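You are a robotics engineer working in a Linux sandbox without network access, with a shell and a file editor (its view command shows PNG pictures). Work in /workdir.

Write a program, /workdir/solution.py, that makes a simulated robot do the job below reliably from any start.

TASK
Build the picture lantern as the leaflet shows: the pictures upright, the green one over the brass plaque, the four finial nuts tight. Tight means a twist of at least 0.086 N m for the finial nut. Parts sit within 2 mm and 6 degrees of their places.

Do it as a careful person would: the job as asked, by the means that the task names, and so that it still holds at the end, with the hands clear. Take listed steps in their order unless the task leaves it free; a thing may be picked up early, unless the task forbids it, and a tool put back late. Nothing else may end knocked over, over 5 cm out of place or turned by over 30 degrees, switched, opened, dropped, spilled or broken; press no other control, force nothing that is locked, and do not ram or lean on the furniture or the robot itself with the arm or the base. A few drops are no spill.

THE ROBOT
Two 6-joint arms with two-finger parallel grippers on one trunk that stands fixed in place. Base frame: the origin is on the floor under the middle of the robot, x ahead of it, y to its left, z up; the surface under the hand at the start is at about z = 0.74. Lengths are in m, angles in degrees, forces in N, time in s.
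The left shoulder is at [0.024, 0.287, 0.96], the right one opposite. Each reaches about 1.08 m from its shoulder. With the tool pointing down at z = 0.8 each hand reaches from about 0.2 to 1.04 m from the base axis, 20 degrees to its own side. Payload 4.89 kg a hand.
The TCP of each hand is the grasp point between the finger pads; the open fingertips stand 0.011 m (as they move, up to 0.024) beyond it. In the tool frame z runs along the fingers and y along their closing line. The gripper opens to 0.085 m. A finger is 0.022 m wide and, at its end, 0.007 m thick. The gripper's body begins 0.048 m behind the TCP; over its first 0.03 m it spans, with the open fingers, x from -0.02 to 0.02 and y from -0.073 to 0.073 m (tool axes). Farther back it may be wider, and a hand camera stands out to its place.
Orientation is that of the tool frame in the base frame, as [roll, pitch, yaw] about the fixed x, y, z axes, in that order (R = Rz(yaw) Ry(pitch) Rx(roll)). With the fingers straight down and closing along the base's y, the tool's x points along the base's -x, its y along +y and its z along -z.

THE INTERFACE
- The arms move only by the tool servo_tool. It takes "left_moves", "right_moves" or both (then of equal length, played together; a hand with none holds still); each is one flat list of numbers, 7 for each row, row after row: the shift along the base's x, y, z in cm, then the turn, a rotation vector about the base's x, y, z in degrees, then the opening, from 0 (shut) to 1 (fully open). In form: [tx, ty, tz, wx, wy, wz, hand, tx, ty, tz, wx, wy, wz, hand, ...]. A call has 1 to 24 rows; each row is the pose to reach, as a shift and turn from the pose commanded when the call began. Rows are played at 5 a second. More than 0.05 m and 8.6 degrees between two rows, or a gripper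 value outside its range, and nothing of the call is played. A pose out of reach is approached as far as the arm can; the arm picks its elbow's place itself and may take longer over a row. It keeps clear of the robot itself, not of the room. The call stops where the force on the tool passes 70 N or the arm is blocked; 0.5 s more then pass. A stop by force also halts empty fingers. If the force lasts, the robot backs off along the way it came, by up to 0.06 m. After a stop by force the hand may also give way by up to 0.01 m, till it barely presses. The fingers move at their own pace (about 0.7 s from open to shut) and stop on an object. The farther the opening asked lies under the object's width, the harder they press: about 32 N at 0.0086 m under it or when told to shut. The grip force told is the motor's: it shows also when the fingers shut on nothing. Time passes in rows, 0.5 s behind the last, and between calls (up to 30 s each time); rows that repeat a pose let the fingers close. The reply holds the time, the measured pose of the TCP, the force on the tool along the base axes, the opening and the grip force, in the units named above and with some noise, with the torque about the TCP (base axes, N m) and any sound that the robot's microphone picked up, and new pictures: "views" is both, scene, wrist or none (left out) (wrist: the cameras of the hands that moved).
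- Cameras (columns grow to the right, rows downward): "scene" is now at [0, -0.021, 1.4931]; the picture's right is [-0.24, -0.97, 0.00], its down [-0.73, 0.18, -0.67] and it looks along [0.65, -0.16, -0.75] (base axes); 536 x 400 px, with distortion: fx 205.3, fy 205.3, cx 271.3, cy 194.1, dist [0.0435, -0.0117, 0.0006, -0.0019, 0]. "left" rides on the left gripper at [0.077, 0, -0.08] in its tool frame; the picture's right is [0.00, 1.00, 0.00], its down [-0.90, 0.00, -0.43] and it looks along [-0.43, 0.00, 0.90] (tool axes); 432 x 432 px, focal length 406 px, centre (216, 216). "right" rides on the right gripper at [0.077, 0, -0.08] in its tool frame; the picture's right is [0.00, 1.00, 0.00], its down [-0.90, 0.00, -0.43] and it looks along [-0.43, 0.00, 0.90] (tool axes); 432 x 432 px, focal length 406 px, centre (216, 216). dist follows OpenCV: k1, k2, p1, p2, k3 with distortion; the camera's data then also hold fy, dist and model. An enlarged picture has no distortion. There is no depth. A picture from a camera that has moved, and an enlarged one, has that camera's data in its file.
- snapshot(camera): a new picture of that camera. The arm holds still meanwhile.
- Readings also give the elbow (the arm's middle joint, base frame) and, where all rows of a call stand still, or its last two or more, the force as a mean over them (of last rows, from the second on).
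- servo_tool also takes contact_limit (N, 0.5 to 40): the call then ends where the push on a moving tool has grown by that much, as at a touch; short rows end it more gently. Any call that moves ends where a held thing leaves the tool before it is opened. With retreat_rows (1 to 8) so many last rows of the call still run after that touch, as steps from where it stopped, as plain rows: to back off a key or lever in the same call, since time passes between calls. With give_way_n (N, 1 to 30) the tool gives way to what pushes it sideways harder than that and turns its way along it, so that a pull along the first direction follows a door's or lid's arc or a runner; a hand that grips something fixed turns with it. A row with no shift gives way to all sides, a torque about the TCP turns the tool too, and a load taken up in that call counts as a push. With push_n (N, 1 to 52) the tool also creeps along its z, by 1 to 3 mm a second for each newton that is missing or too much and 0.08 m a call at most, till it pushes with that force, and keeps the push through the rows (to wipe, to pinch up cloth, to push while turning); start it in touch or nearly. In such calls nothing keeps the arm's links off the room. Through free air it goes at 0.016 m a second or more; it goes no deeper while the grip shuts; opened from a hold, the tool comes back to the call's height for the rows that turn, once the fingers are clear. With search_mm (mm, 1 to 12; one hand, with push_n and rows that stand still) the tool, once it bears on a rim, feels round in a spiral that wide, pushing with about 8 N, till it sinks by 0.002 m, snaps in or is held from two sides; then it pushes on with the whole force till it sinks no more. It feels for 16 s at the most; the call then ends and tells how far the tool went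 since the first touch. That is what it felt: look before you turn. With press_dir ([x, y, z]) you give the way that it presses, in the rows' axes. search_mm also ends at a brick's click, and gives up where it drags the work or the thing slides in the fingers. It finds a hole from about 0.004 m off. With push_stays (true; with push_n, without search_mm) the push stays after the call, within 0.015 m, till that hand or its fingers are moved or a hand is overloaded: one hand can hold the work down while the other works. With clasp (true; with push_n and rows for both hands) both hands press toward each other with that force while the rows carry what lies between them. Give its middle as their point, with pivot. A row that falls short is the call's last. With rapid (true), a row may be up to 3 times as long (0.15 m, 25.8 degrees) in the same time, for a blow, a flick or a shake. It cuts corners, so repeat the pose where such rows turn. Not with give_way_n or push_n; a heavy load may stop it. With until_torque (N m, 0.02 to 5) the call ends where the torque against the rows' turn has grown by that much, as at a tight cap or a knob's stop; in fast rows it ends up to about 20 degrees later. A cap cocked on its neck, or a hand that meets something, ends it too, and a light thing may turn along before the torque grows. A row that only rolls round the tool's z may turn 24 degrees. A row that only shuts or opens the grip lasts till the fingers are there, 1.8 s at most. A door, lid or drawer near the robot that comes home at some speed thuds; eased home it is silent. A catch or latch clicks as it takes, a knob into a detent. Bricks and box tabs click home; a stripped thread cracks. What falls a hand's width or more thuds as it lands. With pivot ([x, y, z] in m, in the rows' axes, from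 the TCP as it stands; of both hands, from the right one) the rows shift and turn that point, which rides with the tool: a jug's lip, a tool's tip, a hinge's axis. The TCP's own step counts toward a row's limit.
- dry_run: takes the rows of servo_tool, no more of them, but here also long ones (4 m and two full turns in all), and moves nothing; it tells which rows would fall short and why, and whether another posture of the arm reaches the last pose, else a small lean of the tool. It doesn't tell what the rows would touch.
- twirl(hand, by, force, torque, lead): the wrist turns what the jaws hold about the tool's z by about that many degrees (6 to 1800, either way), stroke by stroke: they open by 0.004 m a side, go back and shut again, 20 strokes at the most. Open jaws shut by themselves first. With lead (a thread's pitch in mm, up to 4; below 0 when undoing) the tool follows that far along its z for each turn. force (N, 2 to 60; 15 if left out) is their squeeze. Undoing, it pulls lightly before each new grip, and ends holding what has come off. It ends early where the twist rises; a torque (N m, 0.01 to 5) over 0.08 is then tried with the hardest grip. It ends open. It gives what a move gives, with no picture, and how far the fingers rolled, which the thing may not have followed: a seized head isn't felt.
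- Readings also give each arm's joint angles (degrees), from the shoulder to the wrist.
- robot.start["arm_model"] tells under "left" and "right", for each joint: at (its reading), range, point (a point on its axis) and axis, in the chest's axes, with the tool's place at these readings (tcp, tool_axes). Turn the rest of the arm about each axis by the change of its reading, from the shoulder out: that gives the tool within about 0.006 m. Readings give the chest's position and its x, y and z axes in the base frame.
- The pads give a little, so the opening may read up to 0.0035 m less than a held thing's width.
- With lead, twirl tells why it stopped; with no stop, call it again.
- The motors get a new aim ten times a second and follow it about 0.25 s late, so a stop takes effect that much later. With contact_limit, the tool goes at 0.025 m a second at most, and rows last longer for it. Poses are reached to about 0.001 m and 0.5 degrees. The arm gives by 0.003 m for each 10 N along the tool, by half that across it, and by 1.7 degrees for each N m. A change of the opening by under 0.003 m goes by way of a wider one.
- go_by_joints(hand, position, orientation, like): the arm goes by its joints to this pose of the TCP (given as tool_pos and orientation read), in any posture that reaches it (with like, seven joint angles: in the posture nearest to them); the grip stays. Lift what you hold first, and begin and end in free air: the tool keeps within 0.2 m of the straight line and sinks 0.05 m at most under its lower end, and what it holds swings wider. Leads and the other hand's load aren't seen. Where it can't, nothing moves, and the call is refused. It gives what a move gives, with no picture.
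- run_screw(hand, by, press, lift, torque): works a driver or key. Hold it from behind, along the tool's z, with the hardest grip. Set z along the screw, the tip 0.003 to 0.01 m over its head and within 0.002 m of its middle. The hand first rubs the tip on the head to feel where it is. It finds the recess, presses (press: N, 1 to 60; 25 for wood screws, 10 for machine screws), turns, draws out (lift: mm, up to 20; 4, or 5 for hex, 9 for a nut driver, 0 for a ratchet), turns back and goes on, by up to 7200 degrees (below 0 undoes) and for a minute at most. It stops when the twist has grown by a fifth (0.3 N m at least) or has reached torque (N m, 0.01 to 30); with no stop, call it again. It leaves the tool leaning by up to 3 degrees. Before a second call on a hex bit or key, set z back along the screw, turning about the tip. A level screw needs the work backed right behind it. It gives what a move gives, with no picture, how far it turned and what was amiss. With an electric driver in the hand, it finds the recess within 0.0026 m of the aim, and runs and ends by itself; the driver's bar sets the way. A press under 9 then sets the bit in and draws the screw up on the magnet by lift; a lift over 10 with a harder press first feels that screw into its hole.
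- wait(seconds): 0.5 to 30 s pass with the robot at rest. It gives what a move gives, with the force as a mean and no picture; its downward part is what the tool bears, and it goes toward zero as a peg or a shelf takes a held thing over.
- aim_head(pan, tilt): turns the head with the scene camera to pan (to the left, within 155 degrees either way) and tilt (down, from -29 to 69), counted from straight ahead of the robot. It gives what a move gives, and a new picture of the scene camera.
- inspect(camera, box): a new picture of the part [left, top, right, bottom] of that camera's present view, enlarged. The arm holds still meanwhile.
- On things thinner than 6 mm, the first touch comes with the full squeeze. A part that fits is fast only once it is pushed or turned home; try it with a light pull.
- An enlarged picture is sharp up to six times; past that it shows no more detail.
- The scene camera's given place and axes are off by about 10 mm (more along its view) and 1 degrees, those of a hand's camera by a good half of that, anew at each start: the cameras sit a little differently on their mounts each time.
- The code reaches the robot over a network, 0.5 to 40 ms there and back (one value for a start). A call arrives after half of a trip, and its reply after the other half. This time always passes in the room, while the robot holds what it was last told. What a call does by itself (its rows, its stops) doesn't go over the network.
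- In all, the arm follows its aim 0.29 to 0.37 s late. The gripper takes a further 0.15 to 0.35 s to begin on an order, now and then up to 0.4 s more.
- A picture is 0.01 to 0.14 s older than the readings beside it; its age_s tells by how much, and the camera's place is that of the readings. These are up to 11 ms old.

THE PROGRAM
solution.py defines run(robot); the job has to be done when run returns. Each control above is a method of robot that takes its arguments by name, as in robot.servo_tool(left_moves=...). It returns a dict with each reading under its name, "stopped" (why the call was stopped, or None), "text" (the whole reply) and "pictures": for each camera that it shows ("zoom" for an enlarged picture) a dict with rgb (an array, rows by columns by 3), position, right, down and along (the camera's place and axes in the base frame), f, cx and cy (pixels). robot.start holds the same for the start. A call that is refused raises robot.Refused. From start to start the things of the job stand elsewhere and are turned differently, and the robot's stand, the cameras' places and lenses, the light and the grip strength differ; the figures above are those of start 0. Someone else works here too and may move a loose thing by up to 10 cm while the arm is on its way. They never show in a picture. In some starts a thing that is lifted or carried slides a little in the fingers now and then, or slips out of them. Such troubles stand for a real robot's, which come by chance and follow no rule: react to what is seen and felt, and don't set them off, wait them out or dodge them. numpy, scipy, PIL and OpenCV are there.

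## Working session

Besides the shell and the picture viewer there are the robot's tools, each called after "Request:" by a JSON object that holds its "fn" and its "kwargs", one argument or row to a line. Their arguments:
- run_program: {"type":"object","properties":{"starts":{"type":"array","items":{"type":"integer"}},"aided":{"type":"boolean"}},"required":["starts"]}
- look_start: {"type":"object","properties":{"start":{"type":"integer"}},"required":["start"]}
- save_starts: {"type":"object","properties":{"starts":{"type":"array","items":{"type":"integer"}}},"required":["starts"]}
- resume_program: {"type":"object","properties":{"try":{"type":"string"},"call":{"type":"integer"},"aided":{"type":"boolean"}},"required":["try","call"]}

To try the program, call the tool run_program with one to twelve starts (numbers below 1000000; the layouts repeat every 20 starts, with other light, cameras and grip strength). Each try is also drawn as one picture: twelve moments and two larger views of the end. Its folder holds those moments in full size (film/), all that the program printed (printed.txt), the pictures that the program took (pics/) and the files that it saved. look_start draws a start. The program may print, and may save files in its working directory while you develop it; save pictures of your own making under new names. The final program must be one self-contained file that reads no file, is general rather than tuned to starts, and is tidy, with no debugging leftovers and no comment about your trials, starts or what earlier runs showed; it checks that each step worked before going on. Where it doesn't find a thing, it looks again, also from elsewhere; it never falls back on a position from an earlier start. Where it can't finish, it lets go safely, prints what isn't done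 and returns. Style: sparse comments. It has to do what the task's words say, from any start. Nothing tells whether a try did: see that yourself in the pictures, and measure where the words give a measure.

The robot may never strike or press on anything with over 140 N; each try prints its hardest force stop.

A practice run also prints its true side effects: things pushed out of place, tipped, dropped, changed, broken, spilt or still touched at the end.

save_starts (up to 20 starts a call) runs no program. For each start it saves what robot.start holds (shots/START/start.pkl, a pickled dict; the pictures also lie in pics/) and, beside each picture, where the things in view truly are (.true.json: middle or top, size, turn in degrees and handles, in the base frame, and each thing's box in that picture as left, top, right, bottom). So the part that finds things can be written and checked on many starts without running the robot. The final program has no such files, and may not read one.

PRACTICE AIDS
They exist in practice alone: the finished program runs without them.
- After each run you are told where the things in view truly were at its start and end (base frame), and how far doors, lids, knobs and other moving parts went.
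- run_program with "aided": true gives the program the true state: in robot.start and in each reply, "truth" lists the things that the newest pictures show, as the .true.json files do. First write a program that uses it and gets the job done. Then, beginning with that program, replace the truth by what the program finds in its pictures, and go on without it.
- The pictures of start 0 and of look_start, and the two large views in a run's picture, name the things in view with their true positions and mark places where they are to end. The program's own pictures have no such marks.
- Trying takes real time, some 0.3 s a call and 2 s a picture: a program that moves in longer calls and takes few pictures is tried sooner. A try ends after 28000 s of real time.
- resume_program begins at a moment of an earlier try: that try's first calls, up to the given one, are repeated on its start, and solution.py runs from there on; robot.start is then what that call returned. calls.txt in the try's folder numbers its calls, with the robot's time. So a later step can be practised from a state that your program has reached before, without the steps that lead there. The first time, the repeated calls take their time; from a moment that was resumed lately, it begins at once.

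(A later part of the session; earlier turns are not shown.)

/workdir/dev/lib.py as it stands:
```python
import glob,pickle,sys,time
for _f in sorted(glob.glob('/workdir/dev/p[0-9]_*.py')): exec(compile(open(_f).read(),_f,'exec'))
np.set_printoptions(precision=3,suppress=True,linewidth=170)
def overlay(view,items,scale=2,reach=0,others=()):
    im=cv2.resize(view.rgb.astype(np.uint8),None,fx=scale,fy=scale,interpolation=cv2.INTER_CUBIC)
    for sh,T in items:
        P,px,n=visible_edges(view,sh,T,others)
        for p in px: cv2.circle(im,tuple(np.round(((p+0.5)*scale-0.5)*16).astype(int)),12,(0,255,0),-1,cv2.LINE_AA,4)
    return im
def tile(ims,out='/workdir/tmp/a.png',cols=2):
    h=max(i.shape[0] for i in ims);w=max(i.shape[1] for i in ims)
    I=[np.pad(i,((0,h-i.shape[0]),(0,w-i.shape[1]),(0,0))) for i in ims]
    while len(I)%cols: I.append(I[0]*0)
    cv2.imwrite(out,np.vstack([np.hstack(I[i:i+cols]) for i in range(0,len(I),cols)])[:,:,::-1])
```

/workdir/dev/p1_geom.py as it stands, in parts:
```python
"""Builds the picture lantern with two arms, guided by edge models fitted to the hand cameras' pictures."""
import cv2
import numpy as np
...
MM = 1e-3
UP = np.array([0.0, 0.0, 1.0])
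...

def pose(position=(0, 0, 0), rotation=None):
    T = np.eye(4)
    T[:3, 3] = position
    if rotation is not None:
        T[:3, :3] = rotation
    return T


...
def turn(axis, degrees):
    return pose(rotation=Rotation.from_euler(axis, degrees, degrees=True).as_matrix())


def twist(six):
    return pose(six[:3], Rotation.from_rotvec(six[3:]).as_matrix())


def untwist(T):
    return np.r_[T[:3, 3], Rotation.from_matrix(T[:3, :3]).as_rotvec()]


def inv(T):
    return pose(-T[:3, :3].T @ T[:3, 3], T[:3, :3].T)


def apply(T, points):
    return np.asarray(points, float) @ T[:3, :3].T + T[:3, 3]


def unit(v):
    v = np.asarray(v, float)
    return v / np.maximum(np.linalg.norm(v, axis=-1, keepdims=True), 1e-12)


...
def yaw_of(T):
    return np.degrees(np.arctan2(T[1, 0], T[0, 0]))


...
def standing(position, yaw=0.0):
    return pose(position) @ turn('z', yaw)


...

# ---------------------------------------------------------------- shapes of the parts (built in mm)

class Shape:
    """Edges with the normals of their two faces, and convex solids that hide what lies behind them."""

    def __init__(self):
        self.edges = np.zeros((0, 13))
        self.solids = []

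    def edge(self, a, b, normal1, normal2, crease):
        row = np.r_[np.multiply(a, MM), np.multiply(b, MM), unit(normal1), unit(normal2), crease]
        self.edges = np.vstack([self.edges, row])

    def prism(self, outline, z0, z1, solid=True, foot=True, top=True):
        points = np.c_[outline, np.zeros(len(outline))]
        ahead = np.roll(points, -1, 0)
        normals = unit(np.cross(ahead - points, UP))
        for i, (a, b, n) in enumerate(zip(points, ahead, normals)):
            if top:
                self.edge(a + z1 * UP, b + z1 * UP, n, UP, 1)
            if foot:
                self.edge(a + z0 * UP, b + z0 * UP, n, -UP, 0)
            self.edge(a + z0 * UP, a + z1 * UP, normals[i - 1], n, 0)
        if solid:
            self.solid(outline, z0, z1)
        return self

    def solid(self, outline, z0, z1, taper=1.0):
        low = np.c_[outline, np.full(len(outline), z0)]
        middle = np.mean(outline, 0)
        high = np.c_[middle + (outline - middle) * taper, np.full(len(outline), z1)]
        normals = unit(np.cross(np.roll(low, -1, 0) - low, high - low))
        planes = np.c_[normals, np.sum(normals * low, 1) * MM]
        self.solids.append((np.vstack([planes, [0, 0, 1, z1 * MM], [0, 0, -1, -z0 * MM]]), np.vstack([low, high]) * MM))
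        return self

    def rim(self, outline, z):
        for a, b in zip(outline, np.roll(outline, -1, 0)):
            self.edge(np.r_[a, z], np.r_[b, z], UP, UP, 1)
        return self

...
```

View /workdir/tmp/a.png

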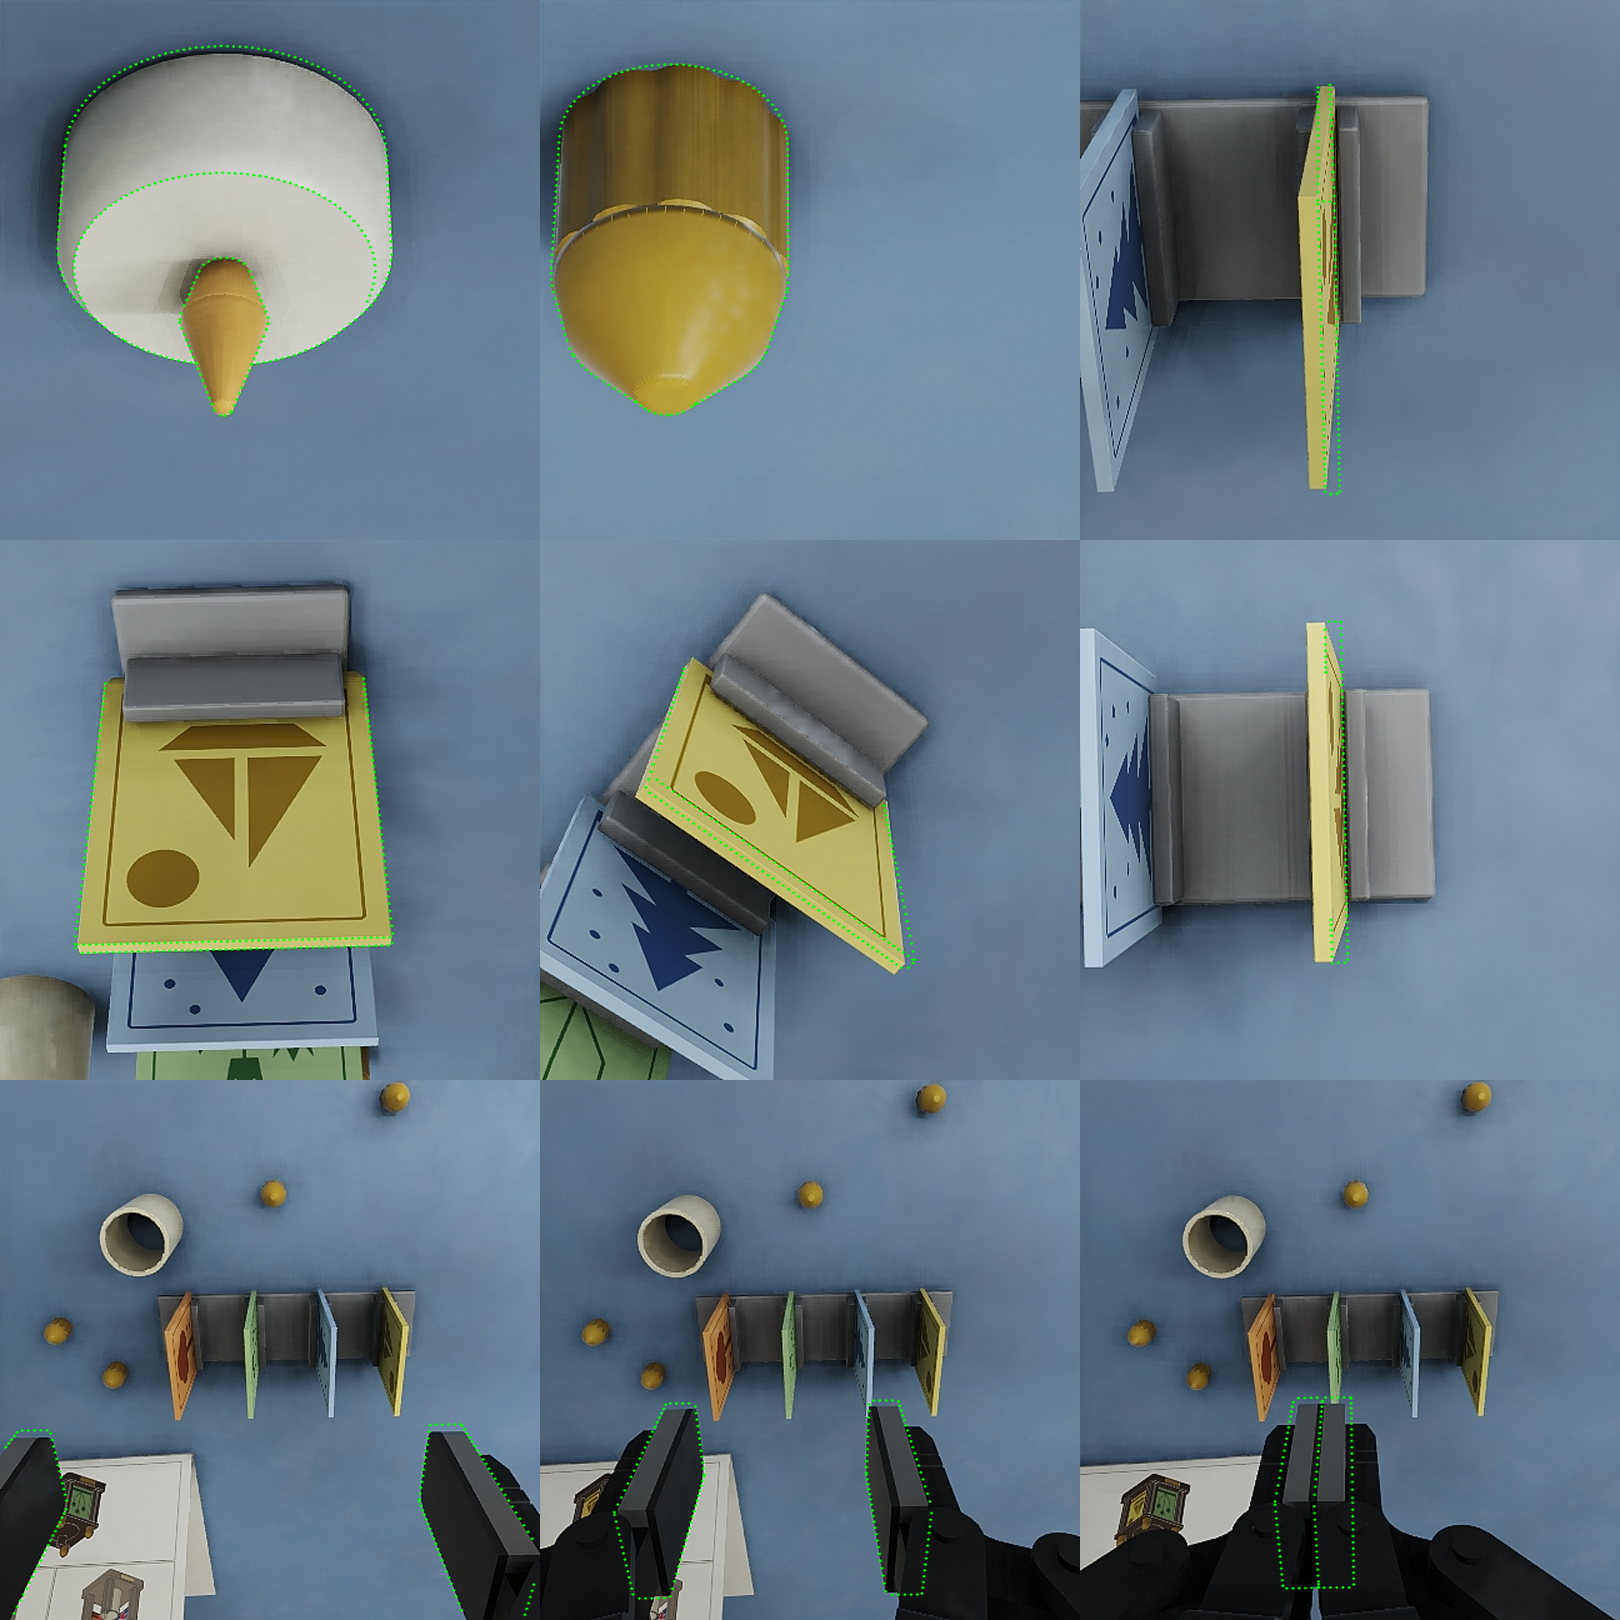

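```bash
cd /workdir; python3 - <<'E'
s=open('dev/p1_geom.py').read()
head=s[:s.index('# ---------------------------------------------------------------- shapes')]
body='''# ---------------------------------------------------------------- shapes of the parts (built in mm)

class Shape:
    """Edges with the normals of their two faces, and convex solids that hide what lies behind them."""

    def __init__(self):
        self.edges = np.zeros((0, 13))
        self.solids = []

    def lines(self, a, b, normal1, normal2, crease):
        columns = [np.broadcast_to(c, np.shape(a)) for c in (a * MM, b * MM, normal1, normal2)]
        self.edges = np.vstack([self.edges, np.column_stack(columns + [np.full(len(a), crease)])])
        return self

    def rim(self, outline, z):
        loop = np.c_[outline, np.full(len(outline), z)]
        return self.lines(loop, np.roll(loop, -1, 0), UP, UP, True)

    def loft(self, rings, creases=(), foot=True, solid=True):
        """A skin over rings of (outline, z), from the bottom up."""
        loops = [np.c_[outline, np.full(len(outline), z)] for outline, z in rings]
        faces = [-UP] + [unit(np.cross(np.roll(a, -1, 0) - a, b - a)) for a, b in zip(loops, loops[1:])] + [UP]
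        for k, loop in enumerate(loops):
            if k or foot:
                self.lines(loop, np.roll(loop, -1, 0), faces[k], faces[k + 1], k in creases)
            if k:
                self.lines(loops[k - 1], loop, np.roll(faces[k], 1, 0), faces[k], False)
        if solid:
            for (low, z0), (high, z1) in zip(rings, rings[1:]):
                every = max(1, len(low) // 12) if len(low) > 20 else 1
                if z1 > z0:
                    self.solid(low[::every], z0, z1, high[::every])
        return self

    def solid(self, low, z0, z1, high=None):
        high = np.c_[low if high is None else high, np.full(len(low), z1)] * MM
        low = np.c_[low, np.full(len(low), z0)] * MM
        normals = unit(np.cross(np.roll(low, -1, 0) - low, high - low))
        planes = np.vstack([np.c_[normals, np.sum(normals * low, 1)], [0, 0, 1, z1 * MM], [0, 0, -1, -z0 * MM]])
        self.solids.append((planes, np.vstack([low, high])))
        return self

    def prism(self, outline, z0, z1, foot=True):
        return self.loft([(outline, z0), (outline, z1)], creases=(1,), foot=foot)

    def lathe(self, profile, at=(0, 0), sides=36, **options):
        return self.loft([(circle(radius, at, sides), z) for radius, z in profile], **options)

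    def add(self, other, T):
        R = T[:3, :3]
        a, b, n1, n2, crease = np.split(other.edges, [3, 6, 9, 12], 1)
        self.edges = np.vstack([self.edges, np.c_[apply(T, a), apply(T, b), n1 @ R.T, n2 @ R.T, crease]])
        for planes, corners in other.solids:
            normals = planes[:, :3] @ R.T
            self.solids.append((np.c_[normals, planes[:, 3] + normals @ T[:3, 3]], apply(T, corners)))
        return self

    @property
    def corners(self):
        return np.vstack([corners for _, corners in self.solids])

    def distance(self, points):
        """How far outside the solids each point lies, at the least."""
        return np.min([np.max(points @ planes[:, :3].T - planes[:, 3], 1) for planes, _ in self.solids], 0)


QUADRANTS = np.array([[1, 1], [-1, 1], [-1, -1], [1, -1]])


def circle(radius, at=(0, 0), sides=32):
    angles = np.arange(sides) * 2 * np.pi / sides
    return np.c_[np.cos(angles), np.sin(angles)] * radius + at


def oblong(length, width, at=(0, 0), rounding=0.0):
    corners = QUADRANTS * [length / 2 - rounding, width / 2 - rounding] + at
    if not rounding:
        return corners
    arcs = np.radians(90 * np.arange(4)[:, None] + np.linspace(0, 90, 4))
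    return (corners[:, None] + rounding * np.stack([np.cos(arcs), np.sin(arcs)], -1)).reshape(-1, 2)


RODS = QUADRANTS * 40.0
DECK, WELL_FLOOR, POCKET_FLOOR, EAVES, ROOF_TOP, ROD_TOP = 20.0, 16.0, 15.0, 103.0, 108.6, 119.0
POST_LENGTH, PANEL_WIDTH, PANEL_HEIGHT, PANEL_THICKNESS = 88.0, 69.0, 83.0, 3.8


def base_shape():
    shape = Shape().prism(oblong(112, 112, rounding=6), 0, DECK, foot=False).rim(circle(19.35), DECK)
    for rod in RODS:
        shape.rim(oblong(18.6, 18.6, rod), DECK)
        shape.lathe([(2.3, POCKET_FLOOR), (2.3, 108), (2.5, 108), (2.5, ROD_TOP - 0.9), (1.6, ROD_TOP)], rod, 12)
    return shape


def post_shape():
    def section(half):
        side = np.array([[half, -half], [half, -2.3], [5, -2.3], [5, 2.3], [half, 2.3]])
        return np.vstack([side @ np.linalg.matrix_power([[0, 1], [-1, 0]], k) for k in range(4)])

    rings = [(section(8.2), 0), (section(8.95), 1.5), (section(8.95), POST_LENGTH - 1.5), (section(8.2), POST_LENGTH)]
    shape = Shape().loft(rings, creases=(3,), solid=False).rim(circle(2.95, sides=16), POST_LENGTH)
    shape.solid(oblong(10, 10), 0, POST_LENGTH)
    for k, quadrant in enumerate(QUADRANTS):
        shape.solid(oblong(6.65, 6.65, quadrant * 5.625), 1, POST_LENGTH - 1)
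        lips = np.array([[8.95, -2.3, 2], [8.95, 2.3, 2]])
        shape.add(Shape().lines(lips, lips + (POST_LENGTH - 4) * UP, (1, 0, 0), (1, 0, 0), True), turn('z', 90 * k))
    return shape


def panel_shape():
    half, cut = PANEL_WIDTH / 2, 2.0
    face = np.array([[half - cut, 0], [half, cut], [half, PANEL_HEIGHT], [-half, PANEL_HEIGHT], [-half, cut], [cut - half, 0]])
    sheet = Shape().loft([(face, -PANEL_THICKNESS / 2), (face, PANEL_THICKNESS / 2)], creases=(0, 1))
    sheet.edges[-len(face):, 12] = True
    return Shape().add(sheet, turn('x', 90))


def roof_shape():
    thickness = ROOF_TOP - EAVES
    shape = Shape().prism(oblong(108, 108, rounding=6), 0, thickness, foot=False).rim(circle(32.5), thickness)
    for rod in RODS:
        shape.rim(circle(2.95, rod, 16), thickness)
    shape.solid(circle(32, sides=12), thickness, 14, circle(10, sides=12))
    return shape.lathe([(9, 14), (9, 36.3), (5.7, 40)], sides=24, creases=(2,), foot=False)


def rack_shape():
    shape = Shape().prism(oblong(60, 210), 0, 5, foot=False)
    for slot in RACK_SLOTS:
        shape.solid(oblong(54, 17, (0, slot)), 5, 24)
    return shape


RACK_SLOTS = (np.arange(4) - 1.5) * 52.5
BOARD_PEGS = (np.arange(4) - 1.5) * 45.0
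SHAPES = {
    'base': base_shape(),
    'light': Shape().lathe([(17.9, 0), (18.9, 1), (18.9, 15), (17, 17.2)], creases=(3,))
                    .lathe([(2.9, 17.2), (5, 24), (0.9, 36.2)], sides=12),
    'tube': Shape().lathe([(23, 0), (23, 60)], creases=(1,)).rim(circle(19.6), 60),
    'post': post_shape(),
    'panel': panel_shape(),
    'roof': roof_shape(),
    'nut': Shape().lathe([(8.85, 0), (8.9, 13.9), (7.55, 19), (3.15, 23.7), (2, 25)], sides=24),
    'rack': rack_shape(),
    'board': Shape().prism(oblong(50, 180), 0, 8, foot=False),
}
'''
open('dev/p1_geom.py','w').write(head+body)
E
cat > dev/p2_view.py <<'E'


# ---------------------------------------------------------------- pictures and edge fitting

class View:
    """One picture; mount is the correction to the place that its camera reports."""

    def __init__(self, picture, mount=None):
        self.rgb = np.asarray(picture['rgb'], np.float32)
        self.smooth = cv2.GaussianBlur(self.rgb, (0, 0), 0.7)
        self.size = np.array(self.rgb.shape[1::-1])
        self.f = picture['f']
        self.centre = np.array([picture['cx'], picture['cy']]) - 0.5
        axes = np.column_stack([picture['right'], picture['down'], picture['along']])
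        self.reported = pose(picture['position'], Rotation.from_matrix(axes).as_matrix())
        self.mount = np.eye(4) if mount is None else mount
        self.blind = None
        self.tool = None

    @property
    def camera(self):
        return self.reported @ self.mount

    def project(self, points):
        local = apply(inv(self.camera), points)
        return self.centre + self.f * local[..., :2] / np.maximum(local[..., 2:], 1e-3)

    def at_height(self, pixels, z):
        flat = (np.asarray(pixels, float) - self.centre) / self.f
        ray = np.concatenate([flat, np.ones_like(flat[..., :1])], -1) @ self.camera[:3, :3].T
        eye = self.camera[:3, 3]
        return eye + ray * (z - eye[2]) / np.minimum(ray[..., 2:], -1e-3)

    def shows(self, pixels, margin=3):
        inside = np.all((pixels >= margin) & (pixels <= self.size - 1 - margin), -1)
        if self.blind is not None:
            column, row = np.clip(pixels, 0, self.size - 1).astype(int).T
            inside &= self.blind[row, column].T == 0
        return inside

    def sample(self, pixels, image=None):
        image = self.smooth if image is None else image
        flat = np.asarray(pixels, np.float32).reshape(-1, 2)
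        padded = np.resize(flat, (len(flat) // 256 + 1, 256, 2))
        values = cv2.remap(image, padded, None, cv2.INTER_LINEAR, borderMode=cv2.BORDER_REPLICATE)
        return values.reshape((-1,) + image.shape[2:])[:len(flat)].reshape(np.shape(pixels)[:-1] + image.shape[2:])

    def footprint(self, shape, T, grow=0):
        """A mask of the pixels that the shape covers."""
        mask = np.zeros(self.rgb.shape[:2], np.uint8)
        for _, corners in shape.solids:
            pixels = np.clip(self.project(apply(T, corners)), -8000, 8000)
            cv2.fillConvexPoly(mask, cv2.convexHull(np.round(pixels).astype(np.int32)), 1)
        kernel = np.ones((2 * abs(grow) + 1,) * 2, np.uint8)
        return cv2.dilate(mask, kernel) if grow >= 0 else cv2.erode(mask, kernel)

    def motion(self, points, frame):
        """How the points' pixels move with a small shift and turn in that frame: points x 2 x 6."""
        x, y, z = apply(inv(self.camera), points).T
        slope = np.array([[z, 0 * z, -x], [0 * z, z, -y]]).transpose(2, 0, 1) * (self.f / z ** 2)[:, None, None]
        slope = slope @ self.camera[:3, :3].T @ frame[:3, :3]
        return np.concatenate([slope, np.cross(apply(inv(frame), points)[:, None], slope)], 2)

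    @cached_property
    def edge_maps(self):
        """Edge strength across each of eight directions, for three degrees of tolerance."""
        dx, dy = (cv2.Sobel(self.smooth, cv2.CV_32F, a, 1 - a, ksize=1) for a in (1, 0))
        xx, xy, yy = (np.sum(a * b, 2) for a, b in ((dx, dx), (dx, dy), (dy, dy)))
        strength = np.minimum(np.sqrt(xx + yy) / (self.smooth.mean(2) + 60) / 0.2, 1)
        direction = np.arctan2(2 * xy, xx - yy) / 2
        sharp = [(strength * np.cos(direction - k * np.pi / 8) ** 6).astype(np.float32) for k in range(8)]
        maps = []
        for radius in (4, 2, 0):
            disc = cv2.getStructuringElement(cv2.MORPH_ELLIPSE, (2 * radius + 1,) * 2)
            layers = [cv2.GaussianBlur(cv2.dilate(layer, disc), (0, 0), 0.5 + radius / 2) for layer in sharp]
            maps.append(np.pad(layers, ((0, 0), (1, 1), (1, 1)), constant_values=0.15))
        return maps


def hidden(points, eye, shape, grow):
    """Which points the shape's solids, grown by that much, hide from the eye; all in the shape's frame."""
    covered = np.zeros(len(points), bool)
    for planes, _ in shape.solids:
        start = points @ planes[:, :3].T - planes[:, 3] - grow
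        rate = planes[:, :3] @ eye - planes[:, 3] - grow - start
        cross = -start / np.where(np.abs(rate) < 1e-12, 1e-12, rate)
        covered |= np.max(np.where(rate < 0, cross, 0), 1) < np.min(np.where(rate >= 0, cross, 1), 1)
    return covered


def in_sight(view, points, others, grow=0.7 * MM):
    seen = view.shows(view.project(points))
    for other, place in others:
        back = inv(place)
        seen[seen] = ~hidden(apply(back, points[seen]), apply(back, view.camera[:3, 3]), other, grow)
    return seen


def visible_edges(view, shape, T, others=(), spacing=4.0):
    """Points on the edges that the view shows, their pixels and the edges' normals there."""
    eye = apply(inv(T), view.camera[:3, 3])
    a, b, n1, n2, crease = np.split(shape.edges, [3, 6, 9, 12], 1)
    toward = unit(eye - (a + b) / 2)
    c1, c2 = np.sum(n1 * toward, 1), np.sum(n2 * toward, 1)
    keep = (c1 * c2 < 0) | ((crease[:, 0] > 0) & (np.minimum(c1, c2) > 0.12))
    a, b = a[keep], b[keep]
    lengths = np.minimum(np.linalg.norm(view.project(apply(T, b)) - view.project(apply(T, a)), axis=1), 600)
    ends = np.cumsum(lengths)
    marks = np.arange(spacing / 2, lengths.sum() - 1e-6, spacing)
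    index = np.searchsorted(ends, marks)
    along = (b - a)[index]
    local = b[index] - along * ((ends[index] - marks) / lengths[index])[:, None]
    points = apply(T, local)
    pixels = view.project(points)
    tangents = unit(view.project(apply(T, local + 1e-4 * unit(along))) - pixels)
    seen = ~hidden(local, eye, shape, -0.15 * MM) & in_sight(view, points, others)
    return points[seen], pixels[seen], (tangents @ [[0, 1], [-1, 0]])[seen]


def find_edges(view, pixels, normals, reach):
    """Offsets to the likeliest edge along each normal, with weights (0 where there is none)."""
    steps = np.arange(-reach - 2, reach + 3)
    tangents = normals @ [[0, 1], [-1, 0]]
    line = pixels[:, None] + steps[None, :, None] * normals[:, None]
    profile = sum(view.sample(line + side * tangents[:, None]) for side in (-1.5, 0, 1.5)) / 3
    change = np.linalg.norm(profile[:, 2:] - profile[:, :-2], axis=2)
    left, middle, right, steps = change[:, :-2], change[:, 1:-1], change[:, 2:], steps[2:-2]
    strength = middle / (profile[:, 2:-2].mean(2) + 60)
    peaks = (middle >= left) & (middle > right) & (strength > 0.035)
    merit = np.where(peaks, np.minimum(strength, 0.35) * np.exp(-0.5 * (steps / (0.7 * reach)) ** 2), 0)
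    pick = np.arange(len(pixels)), np.argmax(merit, 1)
    left, middle, right = left[pick], middle[pick], right[pick]
    offset = steps[pick[1]] + 0.5 * (right - left) / np.maximum(2 * middle - left - right, 1e-6)
    found = merit[pick] > 0
    return np.where(found, offset, 0), np.where(found, np.minimum(strength[pick] / 0.15, 1), 0)


Fit = namedtuple('Fit', 'T score count')


def freedom(x=0.0, y=0.0, z=0.0, about_x=0.0, about_y=0.0, about_z=0.0):
    """How far a pose may be off, given in mm and degrees."""
    return np.maximum(np.r_[np.multiply([x, y, z], MM), np.radians([about_x, about_y, about_z])], 1e-6)


def refine(views, shape, T, free, others=(), frame=None, reaches=(3, 2, 2), start=None, calibrate=False):
    """The pose near T whose edges lie on the pictured ones; with calibrate, the views' mount is fitted too."""
    frame = T if frame is None else frame
    x = np.zeros(6) if start is None else start.copy()
    stiffness = 1 / np.r_[free, freedom(*[20] * 3, *[2] * 3) if calibrate else freedom() / 100] ** 2
    score, offset = 0.0, []
    for reach in reaches:
        moved = frame @ twist(x)
        rows = []
        for view in views:
            points, pixels, normals = visible_edges(view, shape, moved @ inv(frame) @ T, others)
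            if len(points):
                slopes = np.concatenate([view.motion(points, moved), -view.motion(points, view.camera)], 2)
                rows.append(np.c_[np.einsum('pi,pij->pj', normals, slopes), np.transpose(find_edges(view, pixels, normals, reach))])
        if not rows:
            return Fit(T, 0.0, 0)
        rows = np.vstack(rows)
        J, offset, trust = rows[:, :12], rows[:, 12], rows[:, 13]
        step = np.zeros(12)
        for _ in range(6):
            weight = trust / (1 + ((offset - J @ step) / (0.25 * reach)) ** 2)
            pull = J.T @ (weight * offset) - stiffness * np.r_[x, np.zeros(6)]
            step = np.linalg.solve(J.T @ (J * weight[:, None]) + np.diag(stiffness), pull)
        x = untwist(twist(x) @ twist(step[:6]))
        if calibrate:
            for view in views:
                view.mount = view.mount @ twist(step[6:])
        score = np.mean(trust * np.exp(-0.5 * ((offset - J @ step) / 0.8) ** 2))
    return Fit(frame @ twist(x) @ inv(frame) @ T, score, len(offset))


def search(views, shape, T, free, others=(), frame=None, tries=4):
    """Like refine, but first tries poses all over the range that free allows."""
    frame = T if frame is None else frame
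    random = np.random.default_rng(0)
    samples = []
    for view in views:
        points, pixels, normals = visible_edges(view, shape, T, others)
        every = slice(None, None, len(points) * len(views) // 260 + 1)
        layer = np.round(np.arctan2(normals[:, 1], normals[:, 0]) * 8 / np.pi).astype(int) % 8
        if len(points):
            samples.append((view, pixels[every], view.motion(points[every], frame), layer[every]))
    if not samples:
        return Fit(T, 0.0, 0)

    def merit(xs, level):
        total = 0
        for view, pixels, slopes, layer in samples:
            at = (xs @ slopes.reshape(-1, 6).T).reshape(len(xs), -1, 2) + pixels + 1.5
            at = np.clip(at, 0, view.size + 1).astype(np.int32)
            total = total + view.edge_maps[level][layer, at[..., 1], at[..., 0]].sum(1)
        return total

    slopes = np.concatenate([sample[2] for sample in samples]).reshape(-1, 6)
    metric = np.linalg.cholesky(2 * slopes.T @ slopes / len(slopes) + np.diag(1 / free ** 2))
    xs = random.uniform(-1, 1, (5000, 6)) * free
    for level, scatter, keep in ((0, 4, 60), (0, 2.5, 50), (1, 1.5, 40), (1, 1, 30), (2, 0.6, 20), (2, 0, tries)):
        xs = xs[np.argsort(-merit(xs, level))[:1200]]
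        spots, best = xs @ metric, []
        while len(xs) and len(best) < keep:
            best.append(xs[0])
            apart = np.linalg.norm(spots - spots[0], axis=1) > max(scatter, 1.5)
            xs, spots = xs[apart], spots[apart]
        best = np.array(best)
        jitter = scatter * 0.6 * random.normal(size=(len(best) * 40, 6)) @ np.linalg.inv(metric)
        xs = np.vstack([best, np.clip(np.repeat(best, 40, 0) + jitter, -1.1 * free, 1.1 * free)])
    return max((refine(views, shape, T, free, others, frame, start=x) for x in best), key=lambda fit: fit.score)
E
sed -i 's/^import cv2$/from collections import namedtuple\nfrom functools import cached_property\n\nimport cv2/' dev/p1_geom.py
cat > dev/t1.py <<'E'
import sys; sys.path.insert(0,'/workdir/dev')
from lib import *
L=pickle.load(open('/workdir/runs/005_start9/explore2.pkl','rb'))
CAM=pose((0.077,0,-0.08),Rotation.from_euler('xyz',[-25.5,0,90],degrees=True).as_matrix())
mount=pickle.load(open('/workdir/tmp/m9_left_tc.pkl','rb'))
def mk(i):
    v=View(L[i][2],mount); p,R=L[i][3]
    v.reported[:3,3]=p+(v.reported[:3,:3]@CAM[:3,:3].T)@CAM[:3,3]
    return v
views={i:mk(i) for i in range(9,34)}
T=standing([0.639,0.397,0.7447]); rack=(SHAPES['rack'],standing([0.640,0.32,0.7397],0.6))
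ims=[]
for idx in [[25],[26],[27],[28],[29],[30],[25,26,27,28,29]]:
    t=time.time()
    f=search([views[i] for i in idx],SHAPES['panel'],T,freedom(5,5,0.3,3,0.2,3),[rack])
    print(idx,f.T[:3,3]*1000,Rotation.from_matrix(f.T[:3,:3]).as_euler('xyz',degrees=True),round(f.score,2),f.count,round(time.time()-t,2))
    if len(idx)==1: ims.append(overlay(views[idx[0]],[(SHAPES['panel'],f.T),(rack)],1.25))
tile(ims,cols=3)
for i in range(9,18):
    t=time.time()
    f=search([views[i]],SHAPES['base'],standing([0.56,0.01,0.7397],-17),freedom(20,20,0.3,.1,.1,5))
    print(i,f.T[:3,3]*1000,yaw_of(f.T).round(2),round(f.score,2),f.count,round(time.time()-t,2))
E
python3 dev/t1.py
```

```text
[25] [639.416 398.551 744.617] [ 1.749 -0.068  0.45 ] 0.97 125 0.2
[26] [639.035 396.801 744.529] [0.853 0.053 0.456] 0.98 240 0.19
[27] [639.306 397.997 744.418] [ 1.403 -0.155  0.534] 0.81 198 0.18
[28] [639.088 398.37  744.588] [ 1.648 -0.031  0.457] 0.97 100 0.15
[29] [639.414 398.299 744.628] [ 1.717 -0.09   0.412] 0.96 141 0.16
[30] [638.777 398.29  744.689] [ 1.632 -0.019  0.75 ] 0.97 69 0.14
[25, 26, 27, 28, 29] [639.149 398.286 744.777] [ 1.576 -0.039  0.46 ] 0.83 810 0.13
9 [551.027  20.54  739.752] -19.65 0.9 650 0.23
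10 [551.041  20.393 739.884] -19.64 0.87 537 0.2
11 [551.18   20.342 739.762] -19.66 0.91 743 0.24
12 [551.184  20.596 739.809] -19.65 0.89 650 0.22
13 [551.205  20.72  739.392] -19.63 0.92 759 0.21
14 [551.161  20.582 739.702] -19.66 0.92 599 0.21
15 [551.201  20.387 739.853] -19.64 0.91 657 0.22
16 [551.151  20.525 739.753] -19.62 0.9 780 0.23
17 [551.022  20.472 740.044] -19.64 0.86 603 0.2
```

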